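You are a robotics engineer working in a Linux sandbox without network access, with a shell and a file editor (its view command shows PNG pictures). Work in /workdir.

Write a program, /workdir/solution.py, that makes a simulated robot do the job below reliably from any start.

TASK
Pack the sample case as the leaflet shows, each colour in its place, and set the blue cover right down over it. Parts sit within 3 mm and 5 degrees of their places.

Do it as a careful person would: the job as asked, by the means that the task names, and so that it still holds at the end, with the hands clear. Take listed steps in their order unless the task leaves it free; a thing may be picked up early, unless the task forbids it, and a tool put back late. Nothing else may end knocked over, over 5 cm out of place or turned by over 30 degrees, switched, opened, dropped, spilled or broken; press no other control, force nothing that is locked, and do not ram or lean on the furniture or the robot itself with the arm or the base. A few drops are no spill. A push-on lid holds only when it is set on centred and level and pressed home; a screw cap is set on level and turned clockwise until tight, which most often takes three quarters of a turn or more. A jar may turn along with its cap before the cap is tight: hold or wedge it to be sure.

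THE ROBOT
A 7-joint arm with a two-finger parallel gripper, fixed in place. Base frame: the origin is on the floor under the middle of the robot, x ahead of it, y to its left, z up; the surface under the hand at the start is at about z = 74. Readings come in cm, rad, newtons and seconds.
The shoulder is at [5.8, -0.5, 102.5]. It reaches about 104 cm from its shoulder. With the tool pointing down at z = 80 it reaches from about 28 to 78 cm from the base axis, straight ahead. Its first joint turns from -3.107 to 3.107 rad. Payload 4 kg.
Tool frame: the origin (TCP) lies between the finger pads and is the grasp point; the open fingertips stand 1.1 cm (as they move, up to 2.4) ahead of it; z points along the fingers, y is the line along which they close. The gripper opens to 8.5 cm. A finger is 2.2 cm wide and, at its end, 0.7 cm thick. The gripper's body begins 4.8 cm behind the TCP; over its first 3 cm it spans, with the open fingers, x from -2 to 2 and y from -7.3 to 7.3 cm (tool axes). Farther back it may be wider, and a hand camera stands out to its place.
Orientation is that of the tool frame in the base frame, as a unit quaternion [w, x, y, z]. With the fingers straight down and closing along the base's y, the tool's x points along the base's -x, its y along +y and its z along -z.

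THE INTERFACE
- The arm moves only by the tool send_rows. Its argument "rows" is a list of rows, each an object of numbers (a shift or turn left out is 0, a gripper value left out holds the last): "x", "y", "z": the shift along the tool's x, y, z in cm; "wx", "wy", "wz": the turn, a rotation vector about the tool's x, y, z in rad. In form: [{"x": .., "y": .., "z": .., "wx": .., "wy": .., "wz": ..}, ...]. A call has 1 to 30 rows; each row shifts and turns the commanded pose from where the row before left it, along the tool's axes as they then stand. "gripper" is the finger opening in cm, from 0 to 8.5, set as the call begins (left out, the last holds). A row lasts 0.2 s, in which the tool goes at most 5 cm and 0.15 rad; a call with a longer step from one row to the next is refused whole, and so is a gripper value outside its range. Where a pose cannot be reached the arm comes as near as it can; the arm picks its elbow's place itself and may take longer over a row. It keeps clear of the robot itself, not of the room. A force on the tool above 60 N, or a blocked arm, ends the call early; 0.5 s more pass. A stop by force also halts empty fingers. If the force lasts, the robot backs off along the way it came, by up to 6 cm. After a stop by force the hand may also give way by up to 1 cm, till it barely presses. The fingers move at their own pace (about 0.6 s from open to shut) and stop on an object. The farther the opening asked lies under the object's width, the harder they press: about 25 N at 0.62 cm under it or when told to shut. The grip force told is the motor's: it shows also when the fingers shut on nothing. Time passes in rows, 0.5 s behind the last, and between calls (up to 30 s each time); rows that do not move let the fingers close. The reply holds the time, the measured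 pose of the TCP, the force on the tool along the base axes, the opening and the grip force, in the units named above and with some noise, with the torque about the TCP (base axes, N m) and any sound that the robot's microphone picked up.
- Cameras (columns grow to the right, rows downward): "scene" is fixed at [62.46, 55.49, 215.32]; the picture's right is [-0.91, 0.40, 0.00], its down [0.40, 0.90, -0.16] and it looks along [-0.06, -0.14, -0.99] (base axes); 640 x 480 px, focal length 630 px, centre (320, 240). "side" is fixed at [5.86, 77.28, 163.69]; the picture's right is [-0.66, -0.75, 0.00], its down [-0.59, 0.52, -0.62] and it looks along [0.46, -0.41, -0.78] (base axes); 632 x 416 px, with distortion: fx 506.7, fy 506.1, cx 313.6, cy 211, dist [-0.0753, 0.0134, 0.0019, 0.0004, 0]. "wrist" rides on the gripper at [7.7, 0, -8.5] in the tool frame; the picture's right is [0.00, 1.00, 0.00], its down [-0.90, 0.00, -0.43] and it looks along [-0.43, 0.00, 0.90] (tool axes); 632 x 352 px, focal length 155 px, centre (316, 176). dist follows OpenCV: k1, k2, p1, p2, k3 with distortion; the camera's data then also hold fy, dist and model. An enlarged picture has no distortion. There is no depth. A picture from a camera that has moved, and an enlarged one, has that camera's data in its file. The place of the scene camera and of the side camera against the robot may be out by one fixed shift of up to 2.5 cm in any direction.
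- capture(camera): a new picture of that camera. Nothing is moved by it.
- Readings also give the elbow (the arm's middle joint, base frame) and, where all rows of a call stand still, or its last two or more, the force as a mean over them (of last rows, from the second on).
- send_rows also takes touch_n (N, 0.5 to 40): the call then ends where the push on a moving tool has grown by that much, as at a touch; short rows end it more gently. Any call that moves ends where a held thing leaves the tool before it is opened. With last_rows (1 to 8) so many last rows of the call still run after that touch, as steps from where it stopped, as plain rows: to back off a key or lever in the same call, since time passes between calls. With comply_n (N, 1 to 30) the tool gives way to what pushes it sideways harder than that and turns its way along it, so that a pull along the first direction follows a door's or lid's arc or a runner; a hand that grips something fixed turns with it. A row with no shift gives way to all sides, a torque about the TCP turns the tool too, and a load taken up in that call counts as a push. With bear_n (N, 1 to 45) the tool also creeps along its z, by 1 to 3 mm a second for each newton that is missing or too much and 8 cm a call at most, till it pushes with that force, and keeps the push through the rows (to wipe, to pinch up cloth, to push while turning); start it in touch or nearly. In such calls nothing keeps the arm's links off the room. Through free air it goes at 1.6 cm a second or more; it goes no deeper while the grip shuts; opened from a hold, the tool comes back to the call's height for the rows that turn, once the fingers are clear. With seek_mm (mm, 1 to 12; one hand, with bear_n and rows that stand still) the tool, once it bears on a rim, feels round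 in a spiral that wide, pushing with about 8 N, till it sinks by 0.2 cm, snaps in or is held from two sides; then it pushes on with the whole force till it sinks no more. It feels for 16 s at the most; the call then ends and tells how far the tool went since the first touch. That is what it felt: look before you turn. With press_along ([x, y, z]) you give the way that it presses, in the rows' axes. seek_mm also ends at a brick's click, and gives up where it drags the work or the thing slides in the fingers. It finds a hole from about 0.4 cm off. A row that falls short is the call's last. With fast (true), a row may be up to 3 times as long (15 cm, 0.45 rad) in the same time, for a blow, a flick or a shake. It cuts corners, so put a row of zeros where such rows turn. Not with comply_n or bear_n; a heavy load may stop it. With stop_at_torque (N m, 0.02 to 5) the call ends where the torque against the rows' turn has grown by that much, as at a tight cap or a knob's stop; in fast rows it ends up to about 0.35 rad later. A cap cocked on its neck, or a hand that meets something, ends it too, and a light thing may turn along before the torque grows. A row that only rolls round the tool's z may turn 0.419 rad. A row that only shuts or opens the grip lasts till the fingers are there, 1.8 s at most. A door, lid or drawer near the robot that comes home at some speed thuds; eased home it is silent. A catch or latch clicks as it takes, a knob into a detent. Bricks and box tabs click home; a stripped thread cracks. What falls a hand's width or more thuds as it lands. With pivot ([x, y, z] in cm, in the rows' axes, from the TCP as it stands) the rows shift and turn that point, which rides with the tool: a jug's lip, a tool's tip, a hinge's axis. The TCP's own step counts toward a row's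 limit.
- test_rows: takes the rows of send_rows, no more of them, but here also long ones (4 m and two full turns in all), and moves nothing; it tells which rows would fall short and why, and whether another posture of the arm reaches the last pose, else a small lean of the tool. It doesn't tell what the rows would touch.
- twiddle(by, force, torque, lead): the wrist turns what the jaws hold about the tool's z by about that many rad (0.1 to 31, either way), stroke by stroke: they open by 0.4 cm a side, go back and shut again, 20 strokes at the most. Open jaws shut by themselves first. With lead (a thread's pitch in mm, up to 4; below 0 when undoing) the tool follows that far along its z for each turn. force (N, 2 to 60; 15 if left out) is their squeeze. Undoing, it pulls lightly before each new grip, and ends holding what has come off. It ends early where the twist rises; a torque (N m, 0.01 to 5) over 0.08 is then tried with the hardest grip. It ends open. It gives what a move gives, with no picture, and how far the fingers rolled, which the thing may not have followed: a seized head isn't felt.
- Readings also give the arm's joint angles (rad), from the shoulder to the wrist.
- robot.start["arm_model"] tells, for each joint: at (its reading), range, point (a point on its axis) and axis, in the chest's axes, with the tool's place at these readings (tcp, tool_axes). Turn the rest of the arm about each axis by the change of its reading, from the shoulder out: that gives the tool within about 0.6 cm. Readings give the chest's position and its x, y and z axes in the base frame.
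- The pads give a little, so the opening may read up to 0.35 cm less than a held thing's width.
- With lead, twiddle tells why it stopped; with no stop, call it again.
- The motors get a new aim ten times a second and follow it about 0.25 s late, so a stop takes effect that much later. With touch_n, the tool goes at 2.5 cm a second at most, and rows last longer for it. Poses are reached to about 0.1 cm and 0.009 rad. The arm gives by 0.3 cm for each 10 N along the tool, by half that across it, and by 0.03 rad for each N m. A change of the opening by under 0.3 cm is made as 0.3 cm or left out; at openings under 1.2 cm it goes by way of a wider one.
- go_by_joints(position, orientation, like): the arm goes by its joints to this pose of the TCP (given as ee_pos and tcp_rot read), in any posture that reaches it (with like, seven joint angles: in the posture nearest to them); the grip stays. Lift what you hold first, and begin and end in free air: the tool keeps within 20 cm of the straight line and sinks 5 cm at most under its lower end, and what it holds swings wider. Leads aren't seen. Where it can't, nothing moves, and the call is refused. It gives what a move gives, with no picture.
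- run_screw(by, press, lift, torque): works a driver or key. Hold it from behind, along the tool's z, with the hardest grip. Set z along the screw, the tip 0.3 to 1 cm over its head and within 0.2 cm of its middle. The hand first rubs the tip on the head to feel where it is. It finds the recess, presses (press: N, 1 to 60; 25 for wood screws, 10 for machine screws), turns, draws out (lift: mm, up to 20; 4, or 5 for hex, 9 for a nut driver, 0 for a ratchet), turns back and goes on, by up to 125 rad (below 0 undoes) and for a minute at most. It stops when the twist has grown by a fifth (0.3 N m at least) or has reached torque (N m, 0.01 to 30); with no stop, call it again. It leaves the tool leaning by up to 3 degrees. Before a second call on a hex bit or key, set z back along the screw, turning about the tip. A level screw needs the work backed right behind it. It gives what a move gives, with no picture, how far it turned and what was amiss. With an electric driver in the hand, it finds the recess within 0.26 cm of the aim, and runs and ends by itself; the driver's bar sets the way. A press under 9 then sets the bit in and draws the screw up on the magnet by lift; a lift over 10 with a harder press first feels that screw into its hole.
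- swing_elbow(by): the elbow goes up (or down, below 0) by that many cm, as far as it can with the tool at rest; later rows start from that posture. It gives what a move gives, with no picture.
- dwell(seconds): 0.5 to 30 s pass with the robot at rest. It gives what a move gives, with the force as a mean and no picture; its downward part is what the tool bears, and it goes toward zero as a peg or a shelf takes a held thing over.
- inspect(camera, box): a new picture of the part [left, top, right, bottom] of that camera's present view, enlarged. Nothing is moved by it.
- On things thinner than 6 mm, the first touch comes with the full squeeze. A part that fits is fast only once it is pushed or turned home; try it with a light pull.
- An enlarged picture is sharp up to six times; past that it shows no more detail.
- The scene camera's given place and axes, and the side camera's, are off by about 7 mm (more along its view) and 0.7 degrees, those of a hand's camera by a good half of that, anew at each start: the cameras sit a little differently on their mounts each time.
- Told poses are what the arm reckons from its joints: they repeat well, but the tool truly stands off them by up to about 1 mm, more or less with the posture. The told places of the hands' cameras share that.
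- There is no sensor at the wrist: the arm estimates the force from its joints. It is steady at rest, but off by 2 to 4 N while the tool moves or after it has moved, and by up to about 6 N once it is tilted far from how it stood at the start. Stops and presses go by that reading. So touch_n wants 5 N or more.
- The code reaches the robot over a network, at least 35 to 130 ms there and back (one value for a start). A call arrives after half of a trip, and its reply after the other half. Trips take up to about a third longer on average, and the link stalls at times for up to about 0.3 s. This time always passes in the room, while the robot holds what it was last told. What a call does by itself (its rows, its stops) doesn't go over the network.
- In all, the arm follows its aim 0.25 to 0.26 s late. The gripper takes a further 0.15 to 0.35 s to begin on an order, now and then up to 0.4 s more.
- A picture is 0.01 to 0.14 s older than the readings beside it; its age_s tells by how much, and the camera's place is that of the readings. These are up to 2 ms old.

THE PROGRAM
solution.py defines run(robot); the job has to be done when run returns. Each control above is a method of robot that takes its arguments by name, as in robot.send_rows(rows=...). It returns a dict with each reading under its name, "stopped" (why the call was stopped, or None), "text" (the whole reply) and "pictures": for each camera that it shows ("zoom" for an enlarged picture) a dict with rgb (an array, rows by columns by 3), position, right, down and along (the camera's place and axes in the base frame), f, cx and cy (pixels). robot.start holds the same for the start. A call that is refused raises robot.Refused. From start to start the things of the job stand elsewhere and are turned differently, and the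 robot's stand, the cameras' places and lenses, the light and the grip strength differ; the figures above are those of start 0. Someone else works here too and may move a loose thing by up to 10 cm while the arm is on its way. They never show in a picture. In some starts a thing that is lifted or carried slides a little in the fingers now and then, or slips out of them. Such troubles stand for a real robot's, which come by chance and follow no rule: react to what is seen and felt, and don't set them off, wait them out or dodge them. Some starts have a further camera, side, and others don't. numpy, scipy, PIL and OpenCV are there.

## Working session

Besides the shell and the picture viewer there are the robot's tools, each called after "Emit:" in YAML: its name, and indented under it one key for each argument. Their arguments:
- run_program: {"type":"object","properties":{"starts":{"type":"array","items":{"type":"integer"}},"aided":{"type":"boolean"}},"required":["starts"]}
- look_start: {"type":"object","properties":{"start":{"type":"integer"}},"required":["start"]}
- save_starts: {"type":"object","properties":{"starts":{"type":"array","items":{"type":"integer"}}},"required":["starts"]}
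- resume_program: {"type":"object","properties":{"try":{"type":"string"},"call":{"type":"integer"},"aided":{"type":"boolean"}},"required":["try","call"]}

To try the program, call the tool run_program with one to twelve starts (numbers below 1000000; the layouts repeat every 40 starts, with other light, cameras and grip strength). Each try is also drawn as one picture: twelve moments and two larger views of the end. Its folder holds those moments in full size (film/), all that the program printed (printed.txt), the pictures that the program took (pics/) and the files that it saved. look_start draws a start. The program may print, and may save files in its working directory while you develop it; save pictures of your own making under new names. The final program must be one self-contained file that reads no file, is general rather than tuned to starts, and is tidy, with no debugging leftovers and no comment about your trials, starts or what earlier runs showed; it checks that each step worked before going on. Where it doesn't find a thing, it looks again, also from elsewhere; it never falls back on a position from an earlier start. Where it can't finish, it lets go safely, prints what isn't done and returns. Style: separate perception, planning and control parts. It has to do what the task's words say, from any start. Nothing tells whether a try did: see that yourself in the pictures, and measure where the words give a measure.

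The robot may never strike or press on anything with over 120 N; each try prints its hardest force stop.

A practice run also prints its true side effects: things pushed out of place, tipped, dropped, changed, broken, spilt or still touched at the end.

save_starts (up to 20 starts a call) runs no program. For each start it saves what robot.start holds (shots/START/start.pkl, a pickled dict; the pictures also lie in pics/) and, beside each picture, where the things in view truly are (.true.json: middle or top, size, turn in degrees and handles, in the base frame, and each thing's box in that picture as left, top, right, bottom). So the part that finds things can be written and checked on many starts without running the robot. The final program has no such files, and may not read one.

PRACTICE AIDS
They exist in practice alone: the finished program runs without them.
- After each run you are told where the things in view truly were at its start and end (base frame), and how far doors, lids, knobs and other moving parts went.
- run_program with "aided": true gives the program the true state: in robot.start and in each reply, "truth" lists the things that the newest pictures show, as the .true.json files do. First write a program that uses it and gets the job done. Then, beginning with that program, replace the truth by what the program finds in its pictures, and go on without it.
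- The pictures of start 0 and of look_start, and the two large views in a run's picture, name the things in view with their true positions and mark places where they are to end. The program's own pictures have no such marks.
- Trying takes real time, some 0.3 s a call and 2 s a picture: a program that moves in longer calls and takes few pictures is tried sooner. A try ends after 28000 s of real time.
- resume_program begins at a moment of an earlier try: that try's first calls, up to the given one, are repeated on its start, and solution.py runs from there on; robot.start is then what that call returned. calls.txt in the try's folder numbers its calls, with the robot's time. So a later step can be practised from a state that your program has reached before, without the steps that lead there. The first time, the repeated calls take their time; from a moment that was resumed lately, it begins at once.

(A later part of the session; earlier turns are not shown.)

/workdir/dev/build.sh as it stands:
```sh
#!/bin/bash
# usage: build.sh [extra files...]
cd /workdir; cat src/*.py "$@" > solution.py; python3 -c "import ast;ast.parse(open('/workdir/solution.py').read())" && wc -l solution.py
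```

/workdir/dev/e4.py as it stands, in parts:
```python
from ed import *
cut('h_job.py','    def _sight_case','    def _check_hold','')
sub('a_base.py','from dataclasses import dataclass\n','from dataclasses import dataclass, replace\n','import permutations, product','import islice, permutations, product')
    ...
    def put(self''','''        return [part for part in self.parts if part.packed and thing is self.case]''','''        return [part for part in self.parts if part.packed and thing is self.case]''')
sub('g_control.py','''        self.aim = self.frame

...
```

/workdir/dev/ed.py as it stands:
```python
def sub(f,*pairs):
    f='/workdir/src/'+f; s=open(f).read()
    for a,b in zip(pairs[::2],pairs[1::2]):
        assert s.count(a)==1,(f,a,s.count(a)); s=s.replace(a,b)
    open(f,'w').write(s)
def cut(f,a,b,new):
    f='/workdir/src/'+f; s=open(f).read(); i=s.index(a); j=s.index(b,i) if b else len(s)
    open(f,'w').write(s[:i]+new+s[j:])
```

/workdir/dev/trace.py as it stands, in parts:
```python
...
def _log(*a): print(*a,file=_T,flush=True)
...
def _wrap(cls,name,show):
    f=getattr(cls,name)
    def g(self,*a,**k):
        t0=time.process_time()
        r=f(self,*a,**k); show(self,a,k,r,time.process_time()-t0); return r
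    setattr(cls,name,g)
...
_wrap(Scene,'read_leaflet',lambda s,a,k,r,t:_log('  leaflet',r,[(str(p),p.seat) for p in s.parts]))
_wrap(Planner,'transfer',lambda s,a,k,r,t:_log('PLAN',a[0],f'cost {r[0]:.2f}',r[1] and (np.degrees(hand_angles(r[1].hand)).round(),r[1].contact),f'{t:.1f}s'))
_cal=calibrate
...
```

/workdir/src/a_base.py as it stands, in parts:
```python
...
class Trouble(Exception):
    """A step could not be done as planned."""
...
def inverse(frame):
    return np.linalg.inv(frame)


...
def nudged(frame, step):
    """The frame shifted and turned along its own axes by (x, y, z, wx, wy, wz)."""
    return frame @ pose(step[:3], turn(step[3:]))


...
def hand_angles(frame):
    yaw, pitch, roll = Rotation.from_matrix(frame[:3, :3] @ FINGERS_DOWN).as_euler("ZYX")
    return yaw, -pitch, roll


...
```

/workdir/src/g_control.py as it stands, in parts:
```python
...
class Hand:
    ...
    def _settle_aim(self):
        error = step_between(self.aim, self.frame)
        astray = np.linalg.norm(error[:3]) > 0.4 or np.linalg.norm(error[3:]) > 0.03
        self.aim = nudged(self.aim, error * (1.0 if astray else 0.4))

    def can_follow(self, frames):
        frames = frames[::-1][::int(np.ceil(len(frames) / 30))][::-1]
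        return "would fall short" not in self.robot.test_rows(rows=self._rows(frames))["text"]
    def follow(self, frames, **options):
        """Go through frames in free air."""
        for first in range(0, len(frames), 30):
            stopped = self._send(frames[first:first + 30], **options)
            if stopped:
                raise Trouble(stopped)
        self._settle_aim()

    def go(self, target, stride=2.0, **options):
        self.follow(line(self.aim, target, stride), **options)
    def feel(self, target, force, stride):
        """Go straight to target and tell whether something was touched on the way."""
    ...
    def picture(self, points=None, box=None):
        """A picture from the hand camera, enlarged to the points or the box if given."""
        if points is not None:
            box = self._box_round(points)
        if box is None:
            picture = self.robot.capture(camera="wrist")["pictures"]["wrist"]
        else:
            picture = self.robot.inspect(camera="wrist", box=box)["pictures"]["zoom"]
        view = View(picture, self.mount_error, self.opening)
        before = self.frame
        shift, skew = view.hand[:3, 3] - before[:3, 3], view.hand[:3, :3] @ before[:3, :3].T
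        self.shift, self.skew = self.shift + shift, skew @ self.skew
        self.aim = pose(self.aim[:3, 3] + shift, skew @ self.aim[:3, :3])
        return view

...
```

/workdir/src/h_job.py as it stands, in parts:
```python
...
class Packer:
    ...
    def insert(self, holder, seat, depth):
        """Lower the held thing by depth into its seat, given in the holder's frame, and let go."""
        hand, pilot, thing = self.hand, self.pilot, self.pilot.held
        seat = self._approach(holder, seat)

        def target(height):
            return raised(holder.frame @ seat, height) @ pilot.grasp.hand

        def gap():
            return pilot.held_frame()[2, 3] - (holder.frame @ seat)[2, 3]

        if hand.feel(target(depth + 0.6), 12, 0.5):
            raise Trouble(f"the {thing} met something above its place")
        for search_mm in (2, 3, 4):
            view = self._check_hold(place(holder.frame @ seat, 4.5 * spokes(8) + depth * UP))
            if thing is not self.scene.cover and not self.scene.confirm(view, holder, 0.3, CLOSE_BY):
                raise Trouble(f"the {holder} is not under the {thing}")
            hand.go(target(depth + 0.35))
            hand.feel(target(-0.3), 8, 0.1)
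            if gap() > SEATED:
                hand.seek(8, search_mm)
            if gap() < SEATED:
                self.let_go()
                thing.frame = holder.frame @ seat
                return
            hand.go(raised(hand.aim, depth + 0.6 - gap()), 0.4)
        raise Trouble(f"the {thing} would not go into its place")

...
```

```bash
cd /workdir; sed -n '/PLAN purple/,/Traceback/p' runs/014_start0/trace.txt | cut -c1-220; grep -c seek_mm runs/014_start0/trace.txt; tail -1 runs/014_start0/trace.txt
```

```text
PLAN purple bobbin cost 0.39 (array([ 0., -5.,  0.]), array([0., 0., 4.])) 0.7s
TAKE purple bobbin
    #157 t270.9 rows 1 {'gripper': 4.6} at [57.93 30.33 85.41] err [ 0.014 -0.007 -0.127 -0.001 -0.001  0.001] F [-1.   0.3  0.8] w 4.67 
    #159 t273.6 rows 10  at [60.27 43.97 85.39] err [ 0.045 -0.017 -0.086 -0.001 -0.003 -0.004] F [ 0.6  1.1 -1.2] w 4.67 
  picture 39 zoom 2.2
  confirm purple bobbin sup 0.86 view 1.00 col 0.98 [ 0.164  0.004  0.001 -0.    -0.    -0.004] truth-err [-0.086 -0.086  0.058] tilt 0
    #161 t274.5 rows 1  at [60.19 43.8  85.34] err [ 0.    -0.029 -0.072 -0.001 -0.002  0.001] F [-1.2  0.5 -1.1] w 4.67 
    #162 t276.5 rows 7 {'touch_n': 12} at [60.18 43.85 82.19] err [-0.01   0.021 -0.098 -0.001 -0.002  0.001] F [-0.7  3.   0.1] w 4.64 
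    #163 t279.3 rows 11 {'touch_n': 10} at [60.17 43.82 79.13] err [-0.02  -0.009  0.014 -0.001 -0.002  0.001] F [0.5 1.4 0.5] w 4.64 
    #164 t281.0 rows 1 {'gripper': 0.0} at [60.17 43.81 79.13] err [-0.012 -0.015  0.008 -0.001 -0.001  0.   ] F [0.5 1.4 0.5] w 2.6 
  picture 40 zoom 5.7
  in_hand purple bobbin sup 0.94 view 0.79 col 0.94 [-0.035 -0.008  0.002 -0.001  0.001  0.001] truth-err [-0.055 -0.087  0.088] tilt 0 0.0s
    #166 t283.7 rows 10  at [60.2  43.77 89.83] err [-0.012 -0.015  0.002 -0.001 -0.001  0.   ] F [-0.1  0.6  1.7] w 2.6 
INSERT case
    #168 t287.1 rows 13  at [61.45 29.36 89.77] err [ 0.048 -0.038 -0.055 -0.     0.008  0.005] F [-1.   1.   0.5] w 2.6 
  picture 41 zoom 2.3
  in_hand purple bobbin sup 0.93 view 0.79 col 0.91 [ 0.01  -0.003 -0.001 -0.001 -0.001 -0.   ] truth-err [-0.139 -0.048  0.113] tilt 1 0.0s
  confirm case sup 0.95 view 0.25 col 0.86 [-0.018  0.005 -0.016 -0.    -0.     0.001] truth-err [-0.115  0.025  0.049] tilt 0
    #171 t288.6 rows 3  at [61.41 29.39 89.83] err [ 0.017 -0.024  0.001  0.007  0.003 -0.002] F [-0.5  1.3  0.5] w 2.6 
    #172 t292.4 rows 16 {'touch_n': 12} at [61.35 29.38 82.22] err [-0.043 -0.034 -0.1    0.001 -0.003 -0.003] F [1.1 1.1 0.9] w 2.6 
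  picture 42 zoom 3.7
  in_hand purple bobbin sup 0.93 view 0.79 col 0.84 [-0.021  0.006  0.002  0.001  0.003  0.   ] truth-err [-0.08   0.027  0.061] tilt 0 0.0s
  confirm case sup 0.98 view 0.08 col 0.86 [-0.006  0.027 -0.001 -0.     0.    -0.001] truth-err [-0.115  0.052  0.049] tilt 0
    #174 t293.4 rows 1  at [61.47 29.47 82.1 ] err [ 0.085  0.036  0.028 -0.003  0.003 -0.003] F [ 1.2 -0.6  1.9] w 2.6 
    #175 t298.2 rows 21 {'touch_n': 8} at [61.38 29.47 80.36] err [-0.005  0.036  0.338 -0.003 -0.001 -0.003] F [-1.6 -0.4  7.1] w 2.6 
LET_GO
    #176 t299.8 rows 1 {'gripper': 3.3} at [61.37 29.46 80.36] err [-0.013  0.012  0.203 -0.002  0.002 -0.004] F [0.4 0.4 0.5] w 3.25 
    #177 t301.7 rows 7  at [61.35 29.41 85.45] err [-0.033 -0.038 -0.223 -0.002  0.002 -0.004] F [-0.1  0.2  1.5] w 3.28 
  picture 43 zoom 2.1
  confirm case sup 0.88 view 0.46 col 0.84 [ 0.014 -0.008 -0.006  0.    -0.    -0.   ] truth-err [-0.103  0.041  0.043] tilt 0
  seated purple bobbin True sup 0.94 view 0.77 col 0.96 [ 0.003 -0.017  0.03   0.01  -0.001 -2.88 ] truth-err [-0.072  0.012  0.077] tilt 0
PLAN brown card cost 0.75 (array([ 0., -0.,  0.]), array([0. , 0. , 4.7])) 0.3s
TAKE brown card
    #179 t303.4 rows 1 {'gripper': 2.3} at [61.35 29.41 85.41] err [-0.02  -0.003 -0.134 -0.001  0.001 -0.002] F [0.  0.3 1.8] w 2.24 
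    #181 t306.9 rows 14  at [46.19  8.39 85.59] err [ 0.007 -0.057 -0.054 -0.002  0.001 -0.001] F [ 1.   1.3 -0.7] w 2.28 
  picture 44 zoom 2.3
  confirm teal card sup 1.00 view 0.65 col 1.00 [ 0.054  0.011 -0.002  0.005 -0.    -0.009] truth-err [-0.117  0.003  0.079] tilt 0
  confirm pink card sup 0.95 view 0.65 col 0.95 [ 0.086  0.022 -0.002 -0.002  0.001  0.006] truth-err [-0.148  0.038  0.08 ] tilt 0
  confirm cream card sup 0.98 view 0.65 col 0.89 [ 0.057  0.019  0.001 -0.     0.001 -0.005] truth-err [-0.139  0.012  0.084] tilt 0
  confirm brown card sup 0.78 view 0.86 col 0.99 [ 0.     0.015 -0.002  0.002  0.    -0.002] truth-err [-0.11  -0.051  0.079] tilt 0
    #183 t307.9 rows 1  at [46.21  8.43 85.56] err [ 0.03  -0.016 -0.062  0.003  0.003 -0.002] F [0.2 2.4 0.5] w 2.28 
    #184 t309.5 rows 5 {'touch_n': 12} at [46.22  8.48 83.33] err [ 0.04   0.034 -0.031  0.003  0.003 -0.002] F [-1.5  1.   0.8] w 2.24 
    #185 t311.9 rows 9 {'touch_n': 10} at [46.14  8.45 80.8 ] err [-0.04   0.004  0.01  -0.001 -0.004 -0.   ] F [-1.4  0.7  0.1] w 2.24 
    #186 t313.1 rows 1 {'gripper': 0.0} at [46.13  8.44 80.79] err [-0.034 -0.008 -0.004 -0.001 -0.002 -0.   ] F [-1.4  0.8  0.1] w 0.65 
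  picture 45 zoom 3.9
  in_hand brown card sup 1.00 view 0.68 col 0.74 [-0.015  0.035  0.     0.001  0.    -0.004] truth-err [-0.02  -0.072  0.163] tilt 1 0.0s
    #188 t315.8 rows 9  at [46.2   8.63 90.96] err [ 0.046  0.192 -0.046 -0.001 -0.005 -0.001] F [-1.1  0.2  1. ] w 0.65 
INSERT case
    #190 t320.1 rows 18  at [43.6  30.36 90.86] err [-0.103  0.11  -0.111 -0.002  0.004  0.003] F [0.5 0.4 0.9] w 0.65 
  picture 46 zoom 1.4
  in_hand brown card sup 0.88 view 0.68 col 0.68 [-0.015  0.024 -0.     0.001  0.    -0.002] truth-err [-0.141 -0.125  0.152] tilt 0 0.0s
  confirm case sup 0.85 view 0.84 col 0.83 [ 0.043 -0.026  0.007 -0.     0.     0.   ] truth-err [-0.067  0.006  0.05 ] tilt 0
    #193 t321.6 rows 3  at [43.67 30.31 90.97] err [-0.065  0.072 -0.002 -0.002  0.003  0.004] F [0.6 0.7 1. ] w 0.65 
    #194 t325.2 rows 15 {'touch_n': 12} at [43.66 30.35 83.39] err [-0.075  0.112 -0.068 -0.002  0.003  0.004] F [-0.4  1.6 -0.5] w 0.65 
  picture 47 zoom 3.2
  in_hand brown card sup 1.00 view 0.68 col 0.67 [ 0.02  -0.017  0.    -0.001 -0.     0.   ] truth-err [-0.14  -0.087  0.104] tilt 0 0.0s
  confirm case sup 0.79 view 0.36 col 0.85 [-0.008 -0.013  0.003 -0.     0.     0.   ] truth-err [-0.078 -0.004  0.052] tilt 0
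    #196 t326.2 rows 1  at [43.71 30.2  83.17] err [-0.021 -0.009 -0.038 -0.001  0.003  0.002] F [-0.4  2.  -0.6] w 0.65 
    #197 t330.8 rows 20 {'touch_n': 8} at [43.69 30.25 81.51] err [-0.041  0.041  0.352 -0.001  0.001  0.002] F [-1.   0.   5.2] w 0.65 
LET_GO
    #198 t332.7 rows 1 {'gripper': 1.25} at [43.68 30.25 81.51] err [-0.035  0.024  0.211 -0.001  0.003 -0.001] F [-0.1  1.1 -1.2] w 1.28 
    #199 t334.7 rows 7  at [43.72 30.33 85.49] err [ 0.005  0.104 -0.264 -0.001  0.003  0.001] F [-1.3  1.   2.4] w 1.28 
  picture 48 zoom 1.6
  confirm case sup 0.86 view 0.76 col 0.87 [ 0.02   0.037  0.013 -0.     0.    -0.   ] truth-err [-0.05   0.027  0.066] tilt 0
  seated brown card True sup 1.00 view 0.83 col 0.83 [-0.042  0.003 -0.026  0.004  0.001 -3.141] truth-err [-0.077 -0.08   0.039] tilt 0
PLAN cream card cost 1.16 (array([ 0., -0.,  0.]), array([0. , 0. , 4.7])) 0.4s
TAKE cream card
    #201 t336.1 rows 1  at [43.73 30.41 85.77] err [ 0.033  0.133 -0.172 -0.     0.002  0.001] F [-0.7 -0.1  0.4] w 1.28 
    #202 t337.3 rows 1 {'gripper': 2.3} at [43.73 30.41 85.76] err [ 0.02   0.08  -0.113 -0.     0.002 -0.009] F [-1.4 -0.5  0.7] w 2.28 
    #204 t341.4 rows 17  at [55.04  8.48 85.37] err [-0.117 -0.038 -0.265  0.001 -0.005 -0.006] F [ 0.4 -0.2  0.1] w 2.28 
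  picture 49 zoom 2.3
  confirm pink card sup 0.98 view 0.65 col 0.93 [-0.045 -0.005  0.     0.002  0.    -0.008] truth-err [-0.138 -0.006  0.08 ] tilt 0
  confirm cream card sup 0.91 view 0.86 col 0.99 [ 0.064  0.012 -0.004 -0.     0.     0.007] truth-err [-0.127 -0.052  0.079] tilt 0
    #206 t342.3 rows 1  at [55.06  8.47 85.44] err [-0.115  0.017 -0.139  0.001 -0.003 -0.007] F [ 0.3  0.1 -0.1] w 2.28 
    #207 t343.7 rows 4 {'touch_n': 12} at [55.21  8.14 83.52] err [ 0.035 -0.313  0.163  0.001 -0.004 -0.   ] F [-1.1 -0.9  1.2] w 2.28 
    #208 t345.9 rows 8 {'touch_n': 10} at [55.17  8.08 81.22] err [-0.005 -0.373  0.434  0.001 -0.001  0.002] F [-1.4  0.7  0.8] w 2.28 
    #209 t347.3 rows 1 {'gripper': 0.0} at [55.18  8.07 81.25] err [ 0.01  -0.01   0.03   0.001 -0.001  0.   ] F [-1.4  0.7  1. ] w 0.68 
  picture 50 zoom 5.6
  in_hand cream card sup 0.16 view 0.53 col 0.12 [-0.741  0.363 -0.434  0.025  0.129  0.006] truth-err [ 0.114 -0.561  0.918] tilt 0 0.1s
TROUBLE the cream card is not held as it should be
LET_GO
    #211 t348.6 rows 1 {'gripper': 1.25} at [55.15  8.07 81.25] err [ 0.    -0.01   0.03   0.002 -0.001  0.001] F [-1.4  0.7  0.9] w 1.28 
    #212 t350.6 rows 7  at [54.75  9.76 85.23] err [-0.4    1.68  -1.734  0.002 -0.001  0.001] F [-1.1 -0.8  0.1] w 1.28 
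_RECOVER
    #214 t353.6 rows 4  at [54.6  10.35 86.47] err [-0.15   0.59  -0.489  0.     0.    -0.   ] F [-1.6  0.1  1. ] w 1.28 
PLAN cream card cost 2.15 (array([0., 5., 0.]), array([0. , 0. , 4.7])) 0.4s
TAKE cream card
    #215 t354.8 rows 1  at [54.54 10.46 86.76] err [-0.06   0.11  -0.199  0.     0.    -0.   ] F [-1.3 -2.   0.5] w 1.28 
    #216 t356.0 rows 1 {'gripper': 2.3} at [54.54 10.45 86.77] err [-0.036  0.056 -0.109  0.     0.    -0.   ] F [-1.2 -2.   0.5] w 2.28 
    #217 t358.4 rows 9  at [ 53.04  16.96 101.51] err [-1.536  6.566 -6.556 -0.002  0.001 -0.001] F [-1.3  0.7 -0.5] w 2.28 
    swing [ 55.031   8.409 108.055] [0.274, 0.426, 0.33, 1.23, -0.29, 1.491, -1.133]
    #219 t367.9 rows 9  at [54.45  2.3  91.31] err [-0.616 -6.117  4.964  0.004  0.004 -0.007] F [1.4 0.6 0.9] w 2.28 
  picture 51 zoom 1.6
  confirm cream card sup 0.53 view 0.53 col 0.72 [-0.038  0.069  0.     0.034  0.    -0.034] truth-err [ 0.46   1.405 -1.591] tilt 0
    #221 t369.8 rows 5  at [52.57 10.28 94.38] err [-2.726  1.814  3.11  -0.005 -0.015  0.019] F [-0.5  0.5  0.5] w 2.28 
    #222 t375.6 rows 26 {'touch_n': 12} at [55.52 -0.21 87.37] err [ 0.224 -8.676  2.453  0.012  0.007 -0.01 ] F [-0.1  1.3  0.7] w 2.28 
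    #223 t381.8 rows 28 {'touch_n': 10} at [52.7   7.64 88.09] err [-2.596 -0.826  7.567 -0.001  0.011 -0.013] F [-1.3  0.4  0.3] w 2.28 
    #224 t383.4 rows 1 {'gripper': 0.0} at [52.8   7.6  88.09] err [ 0.1   -0.04  -0.     0.003  0.     0.001] F [-1.5  0.  -0.2] w 0.0 
  picture 52 zoom 4.0
TROUBLE the cream card is not held as it should be
LET_GO
    #226 t384.6 rows 1 {'gripper': 1.25} at [52.81  7.57 88.1 ] err [ 0.11  -0.04  -0.     0.016  0.01  -0.002] F [-1.5  0.1 -0.2] w 1.28 
    #227 t391.3 rows 30  at [ 38.82  52.65 109.72] err [-13.88   45.04   -7.602  -0.055  -0.054   0.042] F [ 0.  -0.6  1.4] w 1.28 
    #228 t392.1 rows 30  at [ 38.71  52.88 109.94] err [-13.99   45.27  -41.067   0.016   0.01   -0.002] F [ 0.7 -0.2  2.3] w 1.28 
    #229 t392.9 rows 30  at [ 38.71  52.87 109.93] err [-13.99   45.26  -74.762   0.016   0.01   -0.002] F [ 0.8 -0.2  2.3] w 1.28 
    #230 t394.1 rows 30  at [ 38.6   53.05 109.9 ] err [ -14.1     45.44  -108.477    0.086    0.085   -0.068] F [0.5 0.3 2.2] w 1.28 
    #231 t394.9 rows 22  at [ 38.52  53.2  110.01] err [ -14.18    45.59  -132.993    0.119    0.094   -0.051] F [-0.4 -0.7  0.6] w 1.28 
_RECOVER
    #233 t397.8 rows 30  at [ 38.06  53.79 110.22] err [ -0.46    0.59  -29.012   0.135   0.104  -0.053] F [-0.2  0.2 -0.1] w 1.28 
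    #234 t398.6 rows 30  at [ 37.98  53.91 110.21] err [ -0.54    0.71  -62.707   0.151   0.114  -0.055] F [-0.9  0.7  1.9] w 1.28 
    #235 t399.5 rows 30  at [ 37.99  53.9  110.2 ] err [ -0.53    0.7   -96.402   0.151   0.114  -0.055] F [-0.9  0.6  1.9] w 1.28 
    #236 t400.2 rows 30  at [ 37.93  54.04 110.31] err [  -0.59     0.84  -129.977    0.324    0.262   -0.147] F [-1.1 -1.1  2.5] w 1.28 
    #237 t401.0 rows 3  at [ 37.83  54.07 110.32] err [  -0.69     0.87  -132.512    0.27     0.207   -0.105] F [-0.9 -1.1  1.4] w 1.28 
PLAN cream card cost inf None 0.0s
PLAN cream card cost inf None 0.0s
PLAN cream card cost inf None 0.0s
PLAN cream card cost inf None 0.0s
PLAN cream card cost inf None 0.0s
PLAN cream card cost inf None 0.0s
PLAN cream card cost inf None 0.0s
PLAN cream card cost inf None 0.0s
PLAN cream card cost inf None 0.0s
PLAN cream card cost inf None 0.0s
PLAN cream card cost inf None 0.0s
PLAN cream card cost inf None 0.0s
PLAN cream card cost inf None 0.0s
PLAN cream card cost inf None 0.0s
PLAN cream card cost inf None 0.0s
PLAN cream card cost inf None 0.0s
PLAN cream card cost inf None 0.0s
PLAN cream card cost inf None 0.0s
PLAN cream card cost inf None 0.0s
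PLAN cream card cost inf None 0.0s
PLAN cream card cost inf None 0.0s
PLAN cream card cost inf None 0.0s
PLAN cream card cost inf None 0.0s
PLAN cream card cost inf None 0.0s
PLAN cream card cost inf None 0.0s
PLAN cream card cost inf None 0.0s
PLAN cream card cost inf None 0.0s
PLAN cream card cost inf None 0.0s
PLAN cream card cost inf None 0.0s
PLAN cream card cost inf None 0.0s
PLAN cream card cost inf None 0.0s
PLAN cream card cost inf None 0.0s
PLAN cream card cost inf None 0.0s
PLAN cream card cost inf None 0.0s
PLAN cream card cost inf None 0.0s
PLAN cream card cost inf None 0.0s
PLAN cream card cost inf None 0.0s
PLAN cream card cost inf None 0.0s
PLAN cream card cost inf None 0.0s
PLAN cream card cost inf None 0.0s
PLAN cream card cost inf None 0.0s
PLAN cream card cost inf None 0.0s
PLAN cream card cost inf None 0.0s
PLAN cream card cost inf None 0.0s
PLAN cream card cost inf None 0.0s
PLAN cream card cost inf None 0.0s
PLAN cream card cost inf None 0.0s
PLAN cream card cost inf None 0.0s
PLAN cream card cost inf None 0.0s
PLAN cream card cost inf None 0.0s
PLAN cream card cost inf None 0.0s
PLAN cream card cost inf None 0.0s
PLAN cream card cost inf None 0.0s
PLAN cream card cost inf None 0.0s
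PLAN cream card cost inf None 0.0s
PLAN cream card cost inf None 0.0s
PLAN cream card cost inf None 0.0s
PLAN cream card cost inf None 0.0s
PLAN cream card cost inf None 0.0s
PLAN cream card cost inf None 0.0s
PLAN cream card cost inf None 0.0s
PLAN cream card cost inf None 0.0s
PLAN cream card cost inf None 0.0s
PLAN cream card cost inf None 0.0s
PLAN cream card cost inf None 0.0s
PLAN cream card cost inf None 0.0s
PLAN cream card cost inf None 0.0s
PLAN cream card cost inf None 0.0s
PLAN cream card cost inf None 0.0s
PLAN cream card cost inf None 0.0s
PLAN cream card cost inf None 0.0s
PLAN cream card cost inf None 0.0s
PLAN cream card cost inf None 0.0s
PLAN cream card cost inf None 0.0s
PLAN cream card cost inf None 0.0s
PLAN cream card cost inf None 0.0s
PLAN cream card cost inf None 0.0s
PLAN cream card cost inf None 0.0s
PLAN cream card cost inf None 0.0s
PLAN cream card cost inf None 0.0s
PLAN cream card cost inf None 0.0s
PLAN cream card cost inf None 0.0s
PLAN cream card cost inf None 0.0s
PLAN cream card cost inf None 0.0s
PLAN cream card cost inf None 0.0s
PLAN cream card cost inf None 0.0s
PLAN cream card cost inf None 0.0s
PLAN cream card cost inf None 0.0s
PLAN cream card cost inf None 0.0s
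PLAN cream card cost inf None 0.0s
PLAN cream card cost inf None 0.0s
PLAN cream card cost inf None 0.0s
PLAN cream card cost inf None 0.0s
PLAN cream card cost inf None 0.0s
PLAN cream card cost inf None 0.0s
PLAN cream card cost inf None 0.0s
PLAN cream card cost inf None 0.0s
PLAN cream card cost inf None 0.0s
PLAN cream card cost inf None 0.0s
PLAN cream card cost inf None 0.0s
PLAN cream card cost inf None 0.0s
< truncated lines 216-239 >
...  -0.26     0.49  -130.187    0.18     0.184   -0.151] F [-0.3  0.   0.3] w 1.28 
    #243 t412.8 rows 2  at [ 37.57  54.56 110.42] err [  -0.26     0.49  -131.95     0.141    0.128   -0.088] F [-0.3  0.   0.2] w 1.28 
PLAN cream card cost inf None 0.0s
PLAN cream card cost inf None 0.0s
PLAN cream card cost inf None 0.0s
PLAN cream card cost inf None 0.0s
PLAN cream card cost inf None 0.0s
PLAN cream card cost inf None 0.0s
PLAN cream card cost inf None 0.0s
PLAN cream card cost inf None 0.0s
PLAN cream card cost inf None 0.0s
PLAN cream card cost inf None 0.0s
PLAN cream card cost inf None 0.0s
PLAN cream card cost inf None 0.0s
PLAN cream card cost inf None 0.0s
PLAN cream card cost inf None 0.0s
PLAN cream card cost inf None 0.0s
PLAN cream card cost inf None 0.0s
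PLAN cream card cost inf None 0.0s
PLAN cream card cost inf None 0.0s
PLAN cream card cost inf None 0.0s
PLAN cream card cost inf None 0.0s
PLAN cream card cost inf None 0.0s
PLAN cream card cost inf None 0.0s
PLAN cream card cost inf None 0.0s
PLAN cream card cost inf None 0.0s
PLAN cream card cost inf None 0.0s
PLAN cream card cost inf None 0.0s
PLAN cream card cost inf None 0.0s
PLAN cream card cost inf None 0.0s
PLAN cream card cost inf None 0.0s
PLAN cream card cost inf None 0.0s
PLAN cream card cost inf None 0.0s
PLAN cream card cost inf None 0.0s
PLAN cream card cost inf None 0.0s
PLAN cream card cost inf None 0.0s
PLAN cream card cost inf None 0.0s
PLAN cream card cost inf None 0.0s
PLAN cream card cost inf None 0.0s
PLAN cream card cost inf None 0.0s
PLAN cream card cost inf None 0.0s
PLAN cream card cost inf None 0.0s
PLAN cream card cost inf None 0.0s
PLAN cream card cost inf None 0.0s
PLAN cream card cost inf None 0.0s
PLAN cream card cost inf None 0.0s
PLAN cream card cost inf None 0.0s
PLAN cream card cost inf None 0.0s
PLAN cream card cost inf None 0.0s
PLAN cream card cost inf None 0.0s
PLAN cream card cost inf None 0.0s
PLAN cream card cost inf None 0.0s
PLAN cream card cost inf None 0.0s
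PLAN cream card cost inf None 0.0s
PLAN cream card cost inf None 0.0s
PLAN cream card cost inf None 0.0s
PLAN cream card cost inf None 0.0s
PLAN cream card cost inf None 0.0s
PLAN cream card cost inf None 0.0s
PLAN cream card cost inf None 0.0s
PLAN cream card cost inf None 0.0s
PLAN cream card cost inf None 0.0s
PLAN cream card cost inf None 0.0s
PLAN cream card cost inf None 0.0s
PLAN cream card cost inf None 0.0s
PLAN cream card cost inf None 0.0s
PLAN cream card cost inf None 0.0s
PLAN cream card cost inf None 0.0s
PLAN cream card cost inf None 0.0s
PLAN cream card cost inf None 0.0s
PLAN cream card cost inf None 0.0s
PLAN cream card cost inf None 0.0s
PLAN cream card cost inf None 0.0s
PLAN cream card cost inf None 0.0s
PLAN cream card cost inf None 0.0s
PLAN cream card cost inf None 0.0s
PLAN cream card cost inf None 0.0s
PLAN cream card cost inf None 0.0s
PLAN cream card cost inf None 0.0s
PLAN cream card cost inf None 0.0s
PLAN cream card cost inf None 0.0s
PLAN cream card cost inf None 0.0s
PLAN cream card cost inf None 0.0s
PLAN cream card cost inf None 0.0s
PLAN cream card cost inf None 0.0s
PLAN cream card cost inf None 0.0s
PLAN cream card cost inf None 0.0s
PLAN cream card cost inf None 0.0s
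PLAN cream card cost inf None 0.0s
PLAN cream card cost inf None 0.0s
PLAN cream card cost inf None 0.0s
PLAN cream card cost inf None 0.0s
PLAN cream card cost inf None 0.0s
PLAN cream card cost inf None 0.0s
PLAN cream card cost inf None 0.0s
PLAN cream card cost inf None 0.0s
PLAN cream card cost inf None 0.0s
PLAN cream card cost inf None 0.0s
PLAN cream card cost inf None 0.0s
PLAN cream card cost inf None 0.0s
PLAN cream card cost inf None 0.0s
PLAN cream card cost inf None 0.0s
PLAN cream card cost inf None 0.0s
PLAN cream card cost inf None 0.0s
PLAN cream card cost inf None 0.0s
PLAN cream card cost inf None 0.0s
PLAN cream card cost inf None 0.0s
PLAN cream card cost inf None 0.0s
PLAN cream card cost inf None 0.0s
PLAN cream card cost inf None 0.0s
PLAN cream card cost inf None 0.0s
PLAN cream card cost inf None 0.0s
PLAN cream card cost inf None 0.0s
PLAN cream card cost inf None 0.0s
PLAN cream card cost inf None 0.0s
PLAN cream card cost inf None 0.0s
PLAN cream card cost inf None 0.0s
PLAN cream card cost inf None 0.0s
PLAN cream card cost inf None 0.0s
PLAN cream card cost inf None 0.0s
PLAN cream card cost inf None 0.0s
TROUBLE the cream card is out of reach
_RECOVER
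    #245 t420.6 rows 30  at [ 37.48  54.63 110.56] err [ -0.09    0.07  -29.082   0.049   0.03   -0.007] F [-0.1  0.4 -0.6] w 1.28 
    #246 t421.4 rows 30  at [ 37.49  54.65 110.49] err [ -0.08    0.09  -62.837   0.126   0.13   -0.109] F [-0.2  0.4 -0.6] w 1.28 
    #247 t422.2 rows 30  at [ 37.49  54.65 110.5 ] err [ -0.08    0.09  -96.512   0.126   0.13   -0.109] F [-0.2  0.4 -0.5] w 1.28 
    #248 t423.0 rows 30  at [ 37.49  54.65 110.5 ] err [  -0.08     0.09  -130.197    0.126    0.13    -0.109] F [-0.2  0.4 -0.5] w 1.28 
    #249 t423.8 rows 2  at [ 37.49  54.65 110.5 ] err [  -0.08     0.09  -131.83     0.126    0.13    -0.109] F [-0.1  0.4 -0.6] w 1.28 
PLAN cream card cost inf None 0.0s
PLAN cream card cost inf None 0.0s
PLAN cream card cost inf None 0.0s
PLAN cream card cost inf None 0.0s
PLAN cream card cost inf None 0.0s
PLAN cream card cost inf None 0.0s
PLAN cream card cost inf None 0.0s
PLAN cream card cost inf None 0.0s
PLAN cream card cost inf None 0.0s
PLAN cream card cost inf None 0.0s
PLAN cream card cost inf None 0.0s
PLAN cream card cost inf None 0.0s
PLAN cream card cost inf None 0.0s
PLAN cream card cost inf None 0.0s
PLAN cream card cost inf None 0.0s
PLAN cream card cost inf None 0.0s
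PLAN cream card cost inf None 0.0s
PLAN cream card cost inf None 0.0s
PLAN cream card cost inf None 0.0s
PLAN cream card cost inf None 0.0s
PLAN cream card cost inf None 0.0s
PLAN cream card cost inf None 0.0s
PLAN cream card cost inf None 0.0s
PLAN cream card cost inf None 0.0s
PLAN cream card cost inf None 0.0s
PLAN cream card cost inf None 0.0s
PLAN cream card cost inf None 0.0s
PLAN cream card cost inf None 0.0s
PLAN cream card cost inf None 0.0s
PLAN cream card cost inf None 0.0s
PLAN cream card cost inf None 0.0s
PLAN cream card cost inf None 0.0s
PLAN cream card cost inf None 0.0s
PLAN cream card cost inf None 0.0s
PLAN cream card cost inf None 0.0s
PLAN cream card cost inf None 0.0s
PLAN cream card cost inf None 0.0s
PLAN cream card cost inf None 0.0s
PLAN cream card cost inf None 0.0s
PLAN cream card cost inf None 0.0s
PLAN cream card cost inf None 0.0s
PLAN cream card cost inf None 0.0s
PLAN cream card cost inf None 0.0s
PLAN cream card cost inf None 0.0s
PLAN cream card cost inf None 0.0s
PLAN cream card cost inf None 0.0s
PLAN cream card cost inf None 0.0s
PLAN cream card cost inf None 0.0s
PLAN cream card cost inf None 0.0s
PLAN cream card cost inf None 0.0s
PLAN cream card cost inf None 0.0s
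PLAN cream card cost inf None 0.0s
PLAN cream card cost inf None 0.0s
PLAN cream card cost inf None 0.0s
PLAN cream card cost inf None 0.0s
PLAN cream card cost inf None 0.0s
PLAN cream card cost inf None 0.0s
PLAN cream card cost inf None 0.0s
PLAN cream card cost inf None 0.0s
PLAN cream card cost inf None 0.0s
PLAN cream card cost inf None 0.0s
PLAN cream card cost inf None 0.0s
PLAN cream card cost inf None 0.0s
PLAN cream card cost inf None 0.0s
PLAN cream card cost inf None 0.0s
PLAN cream card cost inf None 0.0s
PLAN cream card cost inf None 0.0s
PLAN cream card cost inf None 0.0s
PLAN cream card cost inf None 0.0s
PLAN cream card cost inf None 0.0s
PLAN cream card cost inf None 0.0s
PLAN cream card cost inf None 0.0s
PLAN cream card cost inf None 0.0s
PLAN cream card cost inf None 0.0s
PLAN cream card cost inf None 0.0s
PLAN cream card cost inf None 0.0s
PLAN cream card cost inf None 0.0s
PLAN cream card cost inf None 0.0s
PLAN cream card cost inf None 0.0s
PLAN cream card cost inf None 0.0s
PLAN cream card cost inf None 0.0s
PLAN cream card cost inf None 0.0s
PLAN cream card cost inf None 0.0s
PLAN cream card cost inf None 0.0s
PLAN cream card cost inf None 0.0s
PLAN cream card cost inf None 0.0s
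PLAN cream card cost inf None 0.0s
PLAN cream card cost inf None 0.0s
PLAN cream card cost inf None 0.0s
PLAN cream card cost inf None 0.0s
PLAN cream card cost inf None 0.0s
PLAN cream card cost inf None 0.0s
PLAN cream card cost inf None 0.0s
PLAN cream card cost inf None 0.0s
PLAN cream card cost inf None 0.0s
PLAN cream card cost inf None 0.0s
PLAN cream card cost inf None 0.0s
PLAN cream card cost inf None 0.0s
PLAN cream card cost inf None 0.0s
PLAN cream card cost inf None 0.0s
PLAN cream card cost inf None 0.0s
PLAN cream card cost inf None 0.0s
PLAN cream card cost inf None 0.0s
PLAN cream card cost inf None 0.0s
PLAN cream card cost inf None 0.0s
PLAN cream card cost inf None 0.0s
PLAN cream card cost inf None 0.0s
PLAN cream card cost inf None 0.0s
PLAN cream card cost inf None 0.0s
PLAN cream card cost inf None 0.0s
PLAN cream card cost inf None 0.0s
PLAN cream card cost inf None 0.0s
PLAN cream card cost inf None 0.0s
PLAN cream card cost inf None 0.0s
PLAN cream card cost inf None 0.0s
PLAN cream card cost inf None 0.0s
PLAN cream card cost inf None 0.0s
PLAN cream card cost inf None 0.0s
PLAN cream card cost inf None 0.0s
TROUBLE the cream card is out of reach
_RECOVER
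    #251 t431.7 rows 30  at [ 37.4   54.69 110.48] err [ -0.09    0.04  -29.242  -0.07   -0.064   0.044] F [-0.6  0.7 -0.4] w 1.28 
    #252 t432.5 rows 30  at [ 37.41  54.68 110.5 ] err [ -0.08    0.03  -62.907  -0.     -0.      0.   ] F [-0.6  0.6 -0.4] w 1.28 
    #253 t433.3 rows 30  at [ 37.41  54.68 110.49] err [ -0.08    0.03  -96.602  -0.     -0.      0.   ] F [-0.6  0.6 -0.4] w 1.28 
    #254 t434.1 rows 30  at [ 37.41  54.68 110.49] err [  -0.08     0.03  -130.287   -0.07    -0.064    0.044] F [-0.7  0.7 -0.4] w 1.28 
    #255 t434.8 rows 2  at [ 37.41  54.68 110.5 ] err [  -0.08     0.03  -131.714   -0.      -0.       0.   ] F [-0.5  0.6 -0.5] w 1.28 
PLAN cream card cost inf None 0.0s
PLAN cream card cost inf None 0.0s
PLAN cream card cost inf None 0.0s
PLAN cream card cost inf None 0.0s
PLAN cream card cost inf None 0.0s
PLAN cream card cost inf None 0.0s
PLAN cream card cost inf None 0.0s
PLAN cream card cost inf None 0.0s
PLAN cream card cost inf None 0.0s
PLAN cream card cost inf None 0.0s
PLAN cream card cost inf None 0.0s
PLAN cream card cost inf None 0.0s
PLAN cream card cost inf None 0.0s
PLAN cream card cost inf None 0.0s
PLAN cream card cost inf None 0.0s
PLAN cream card cost inf None 0.0s
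PLAN cream card cost inf None 0.0s
PLAN cream card cost inf None 0.0s
PLAN cream card cost inf None 0.0s
PLAN cream card cost inf None 0.0s
PLAN cream card cost inf None 0.0s
PLAN cream card cost inf None 0.0s
PLAN cream card cost inf None 0.0s
PLAN cream card cost inf None 0.0s
PLAN cream card cost inf None 0.0s
PLAN cream card cost inf None 0.0s
PLAN cream card cost inf None 0.0s
PLAN cream card cost inf None 0.0s
PLAN cream card cost inf None 0.0s
PLAN cream card cost inf None 0.0s
PLAN cream card cost inf None 0.0s
PLAN cream card cost inf None 0.0s
PLAN cream card cost inf None 0.0s
PLAN cream card cost inf None 0.0s
PLAN cream card cost inf None 0.0s
PLAN cream card cost inf None 0.0s
PLAN cream card cost inf None 0.0s
PLAN cream card cost inf None 0.0s
PLAN cream card cost inf None 0.0s
PLAN cream card cost inf None 0.0s
PLAN cream card cost inf None 0.0s
PLAN cream card cost inf None 0.0s
PLAN cream card cost inf None 0.0s
PLAN cream card cost inf None 0.0s
PLAN cream card cost inf None 0.0s
PLAN cream card cost inf None 0.0s
PLAN cream card cost inf None 0.0s
PLAN cream card cost inf None 0.0s
PLAN cream card cost inf None 0.0s
PLAN cream card cost inf None 0.0s
PLAN cream card cost inf None 0.0s
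PLAN cream card cost inf None 0.0s
PLAN cream card cost inf None 0.0s
PLAN cream card cost inf None 0.0s
PLAN cream card cost inf None 0.0s
PLAN cream card cost inf None 0.0s
PLAN cream card cost inf None 0.0s
PLAN cream card cost inf None 0.0s
PLAN cream card cost inf None 0.0s
PLAN cream card cost inf None 0.0s
PLAN cream card cost inf None 0.0s
PLAN cream card cost inf None 0.0s
PLAN cream card cost inf None 0.0s
PLAN cream card cost inf None 0.0s
PLAN cream card cost inf None 0.0s
PLAN cream card cost inf None 0.0s
PLAN cream card cost inf None 0.0s
PLAN cream card cost inf None 0.0s
PLAN cream card cost inf None 0.0s
PLAN cream card cost inf None 0.0s
PLAN cream card cost inf None 0.0s
PLAN cream card cost inf None 0.0s
PLAN cream card cost inf None 0.0s
PLAN cream card cost inf None 0.0s
PLAN cream card cost inf None 0.0s
PLAN cream card cost inf None 0.0s
PLAN cream card cost inf None 0.0s
PLAN cream card cost inf None 0.0s
PLAN cream card cost inf None 0.0s
PLAN cream card cost inf None 0.0s
PLAN cream card cost inf None 0.0s
PLAN cream card cost inf None 0.0s
PLAN cream card cost inf None 0.0s
PLAN cream card cost inf None 0.0s
PLAN cream card cost inf None 0.0s
PLAN cream card cost inf None 0.0s
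PLAN cream card cost inf None 0.0s
PLAN cream card cost inf None 0.0s
PLAN cream card cost inf None 0.0s
PLAN cream card cost inf None 0.0s
PLAN cream card cost inf None 0.0s
PLAN cream card cost inf None 0.0s
PLAN cream card cost inf None 0.0s
PLAN cream card cost inf None 0.0s
PLAN cream card cost inf None 0.0s
PLAN cream card cost inf None 0.0s
PLAN cream card cost inf None 0.0s
PLAN cream card cost inf None 0.1s
PLAN cream card cost inf None 0.0s
PLAN cream card cost inf None 0.0s
PLAN cream card cost inf None 0.0s
PLAN cream card cost inf None 0.0s
PLAN cream card cost inf None 0.0s
PLAN cream card cost inf None 0.0s
PLAN cream card cost inf None 0.0s
PLAN cream card cost inf None 0.0s
PLAN cream card cost inf None 0.0s
PLAN cream card cost inf None 0.0s
PLAN cream card cost inf None 0.0s
PLAN cream card cost inf None 0.0s
PLAN cream card cost inf None 0.0s
PLAN cream card cost inf None 0.0s
PLAN cream card cost inf None 0.0s
PLAN cream card cost inf None 0.0s
PLAN cream card cost inf None 0.0s
PLAN cream card cost inf None 0.0s
PLAN cream card cost inf None 0.0s
PLAN cream card cost inf None 0.0s
PLAN cream card cost inf None 0.0s
TROUBLE the cream card is out of reach
_RECOVER
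    #257 t442.8 rows 30  at [ 37.42  54.68 110.49] err [  0.01   -0.    -29.232  -0.054  -0.054   0.041] F [-0.6  0.7 -0.4] w 1.28 
    #258 t443.6 rows 30  at [ 37.42  54.68 110.49] err [  0.01    0.    -62.917  -0.07   -0.064   0.044] F [-0.7  0.7 -0.4] w 1.28 
    #259 t444.4 rows 30  at [ 37.41  54.68 110.49] err [ -0.     -0.    -96.602  -0.07   -0.064   0.044] F [-0.6  0.7 -0.5] w 1.28 
    #260 t445.2 rows 30  at [ 37.41  54.68 110.49] err [  -0.      -0.    -130.287   -0.07    -0.064    0.044] F [-0.6  0.7 -0.4] w 1.28 
    #261 t446.0 rows 2  at [ 37.41  54.68 110.5 ] err [  -0.       0.    -131.714   -0.07    -0.064    0.044] F [-0.6  0.7 -0.4] w 1.28 
TROUBLE the cream card could not be put in its place
Traceback (most recent call last):
3
END real 340 cpu 52
```

```bash
cd /workdir && cat > dev/p1.py <<'EOF'
from ed import *
sub('g_control.py','''        shift, skew = view.hand[:3, 3] - before[:3, 3], view.hand[:3, :3] @ before[:3, :3].T
''','''        shift, skew = view.hand[:3, 3] - before[:3, 3], (view.hand @ inverse(before))[:3, :3]
''','''        self.aim = nudged(self.aim, error * (1.0 if astray else 0.4))
''','''        self.aim = nudged(self.aim, error * (1.0 if astray else 0.4))
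        if np.linalg.norm(error[:3]) > 1.5:
            raise Trouble("the arm fell short")
''','''            if stopped:
                raise Trouble(stopped)
        self._settle_aim()
''','''            if stopped:
                raise Trouble(stopped)
            if first + 30 >= len(frames) or np.abs(self.aim - self.frame).max() > 1.5:
                self._settle_aim()
''','''        self._settle_aim()
        return False
''','''        if np.abs(self.aim - self.frame).max() < 0.15:
            self._settle_aim()
        return False
''')
sub('h_job.py','hand.feel(target(-0.3), 8, 0.1)','hand.feel(target(-0.2), 8, 0.1)')
EOF
cd dev && python3 p1.py && python3 - <<'EOF'
s=open('/workdir/dev/trace.py').read()
s=s.replace("_wrap(Planner,'transfer',lambda s,a,k,r,t:_log(","_wrap(Planner,'stopover',lambda s,a,k,r,t:_log('STOPOVER',a[0],np.degrees(hand_angles(r[0].hand)).round(),r[2][:3,3],f'{t:.1f}s'))\n_wrap(Planner,'transfer',lambda s,a,k,r,t:sys._getframe(2).f_code.co_name=='stopover' or _log(")
open('/workdir/dev/trace.py','w').write(s)
EOF
cat > /workdir/dev/sum.py <<'EOF'
# short summary of runs: sum.py rundir...
import sys,re
for d in sys.argv[1:]:
    L=open(d+'/trace.txt').read().split('\n'); out=[]; cur=''
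    for i,l in enumerate(L):
        if l.startswith('PLAN'):
            m=re.match(r'PLAN (.*) cost (\S+) (?:\(array\(\[\s*(\S+),\s*(\S+),)?',l); out.append(' |'+''.join(w[:2] for w in m[1].split())+(f'({m[4]})' if m[4] and abs(float(m[4]))>20 else '')+('e' if m[3] and abs(float(m[3]))>45 else ''))
        elif 'seek_mm' in l: out.append('s')
        elif l.startswith(('TROUBLE','STOPOVER','FIND_AGAIN','PUT_ASIDE')): out.append(f'\n    L{i+1} '+l[:110]+'\n   ')
        elif 'swing' in l and out: out.append('~')
        elif 'seated' in l and 'False' in l: out.append(f'\n    L{i+1} '+l[:170]+'\n   ')
        elif l.startswith(('END','Traceback')) or 'Error' in l: out.append(' '+l[:100])
    print(d,''.join(out))
EOF
cd .. && dev/build.sh dev/trace.py; python3 dev/sum.py runs/014_start0 | head -3 | cut -c1-200
```

```text
1887 solution.py
runs/014_start0  |blboss |yebos |rebo |grbo |orbo |pubo |brca |crca
    L300 TROUBLE the cream card is not held as it should be
    |crca~
```

Emit:
run_program:
  starts: [0,1]
  aided: true

```text
start 0: the program ran to its end; ended at 254 s after 151 calls; force stops 0; side effects: none; picture: runs/015_start0/film.png
truly, at the start (base frame, cm): sample case middle [51.3, 27.2, 76.5], turned -14.0 degrees; blue silk bobbin middle [29.8, 37.3, 76.6], turned 95.0 degrees; yellow silk bobbin middle [30.0, 51.8, 76.6], turned 44.0 degrees; red silk bobbin middle [32.4, 45.5, 76.6], turned 70.0 degrees; green silk bobbin middle [33.4, 25.5, 76.6], turned -158.0 degrees; orange silk bobbin middle [31.0, 32.3, 76.6], turned -165.0 degrees; purple silk bobbin middle [60.3, 44.0, 76.6], turned 76.0 degrees; pink wool card middle [50.8, 8.5, 77.3], turned -90.0 degrees; teal wool card middle [41.8, 8.5, 77.3], turned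 -90.0 degrees; cream wool card middle [55.3, 8.5, 77.3], turned -90.0 degrees; brown wool card middle [46.3, 8.5, 77.3], turned -90.0 degrees; green braid reel middle [32.1, 5.7, 75.0], turned -143.0 degrees; red braid reel middle [52.3, -7.2, 75.0], turned -79.0 degrees; case cover middle [54.9, 61.4, 78.6], turned -102.0 degrees
truly, at the end (base frame, cm): sample case middle [51.3, 27.2, 76.5], turned -14.0 degrees; blue silk bobbin middle [43.2, 34.0, 77.8], turned 80.0 degrees; yellow silk bobbin middle [46.9, 33.0, 77.8], turned -8.0 degrees; red silk bobbin middle [50.6, 32.1, 77.8], turned 27.0 degrees; green silk bobbin middle [54.3, 31.2, 77.8], turned 159.0 degrees; orange silk bobbin middle [37.9, 37.4, 75.3], turned 161.0 degrees; purple silk bobbin middle [60.3, 44.0, 76.6], turned 76.0 degrees; pink wool card middle [50.8, 8.5, 77.3], turned -90.0 degrees; teal wool card middle [41.8, 8.5, 77.3], turned -90.0 degrees; cream wool card middle [55.3, 8.5, 77.3], turned -90.0 degrees; brown wool card middle [46.3, 8.5, 77.3], turned -90.0 degrees; green braid reel middle [32.1, 5.7, 75.0], turned -143.0 degrees; red braid reel middle [52.3, -7.2, 75.0], turned -79.0 degrees; case cover middle [54.9, 61.4, 78.6], turned -102.0 degrees
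Trying again: stopped in row 4: the held thing left the tool; the commanded pose is now the measured one.
Trying again: the orange bobbin is out of reach.
Trying again: the orange bobbin is out of reach.
Trying again: the orange bobbin is out of reach.
Trying again: the orange bobbin is out of reach.
Trying again: the orange bobbin is out of reach.
1, in run
    packer.work()
    ~~~~~~~~~~~^^
  File "solution.py", line 1802, in work
    self.pack(part)
    ~~~~~~~~~^^^^^^
  File "solution.py", line 1794, in pack
    raise Trouble(f"the {thing} could not be put in its place")
<run_path>.Trouble: the orange bobbin could not be put in its place

start 1: the program ran to its end; ended at 81 s after 33 calls; force stops 0; side effects: none; picture: runs/015_start1/film.png
truly, at the start (base frame, cm): sample case middle [54.1, 25.5, 76.5], turned 164.0 degrees; blue silk bobbin middle [72.7, 35.5, 76.6], turned -111.0 degrees; yellow silk bobbin middle [50.0, 41.0, 76.6], turned -176.0 degrees; red silk bobbin middle [38.9, 49.3, 76.6], turned 178.0 degrees; green silk bobbin middle [44.9, 57.3, 76.6], turned -121.0 degrees; orange silk bobbin middle [51.2, 50.8, 76.6], turned -168.0 degrees; purple silk bobbin middle [61.3, 42.5, 76.6], turned -35.0 degrees; pink wool card middle [60.7, 8.5, 77.3], turned -90.0 degrees; teal wool card middle [51.7, 8.5, 77.3], turned -90.0 degrees; cream wool card middle [65.2, 8.5, 77.3], turned -90.0 degrees; brown wool card middle [56.2, 8.5, 77.3], turned -90.0 degrees; green braid reel middle [63.7, -6.0, 75.0], turned 81.0 degrees; red braid reel middle [43.0, 1.3, 75.0], turned 95.0 degrees; case cover middle [76.4, 63.1, 78.6], turned -114.0 degrees
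truly, at the end (base frame, cm): sample case middle [54.1, 25.5, 76.5], turned 164.0 degrees; blue silk bobbin middle [72.7, 35.5, 76.6], turned -111.0 degrees; yellow silk bobbin middle [50.0, 41.0, 76.6], turned -176.0 degrees; red silk bobbin middle [38.9, 49.3, 76.6], turned 178.0 degrees; green silk bobbin middle [44.9, 57.3, 76.6], turned -121.0 degrees; orange silk bobbin middle [51.2, 50.8, 76.6], turned -168.0 degrees; purple silk bobbin middle [61.3, 42.5, 76.6], turned -35.0 degrees; pink wool card middle [60.7, 8.5, 77.3], turned -90.0 degrees; teal wool card middle [51.7, 8.5, 77.3], turned -90.0 degrees; cream wool card middle [65.2, 8.5, 77.3], turned -90.0 degrees; brown wool card middle [56.2, 8.5, 77.3], turned -90.0 degrees; green braid reel middle [63.7, -6.0, 75.0], turned 81.0 degrees; red braid reel middle [43.0, 1.3, 75.0], turned 95.0 degrees; case cover middle [76.4, 63.1, 78.6], turned -114.0 degrees; leaflet middle [94.8, 22.0, 87.3], turned -89.0 degrees
get, stride), **options)
    ~~~~~~~~~~~^^^^^^^^^^^^^^^^^^^^^^^^^^^^^^^^^^^^^^^^^^^
  File "solution.py", line 1381, in follow
    self._settle_aim()
    ~~~~~~~~~~~~~~~~^^
  File "solution.py", line 1368, in _settle_aim
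    raise Trouble("the arm fell short")
<run_path>.Trouble: the arm fell short
```

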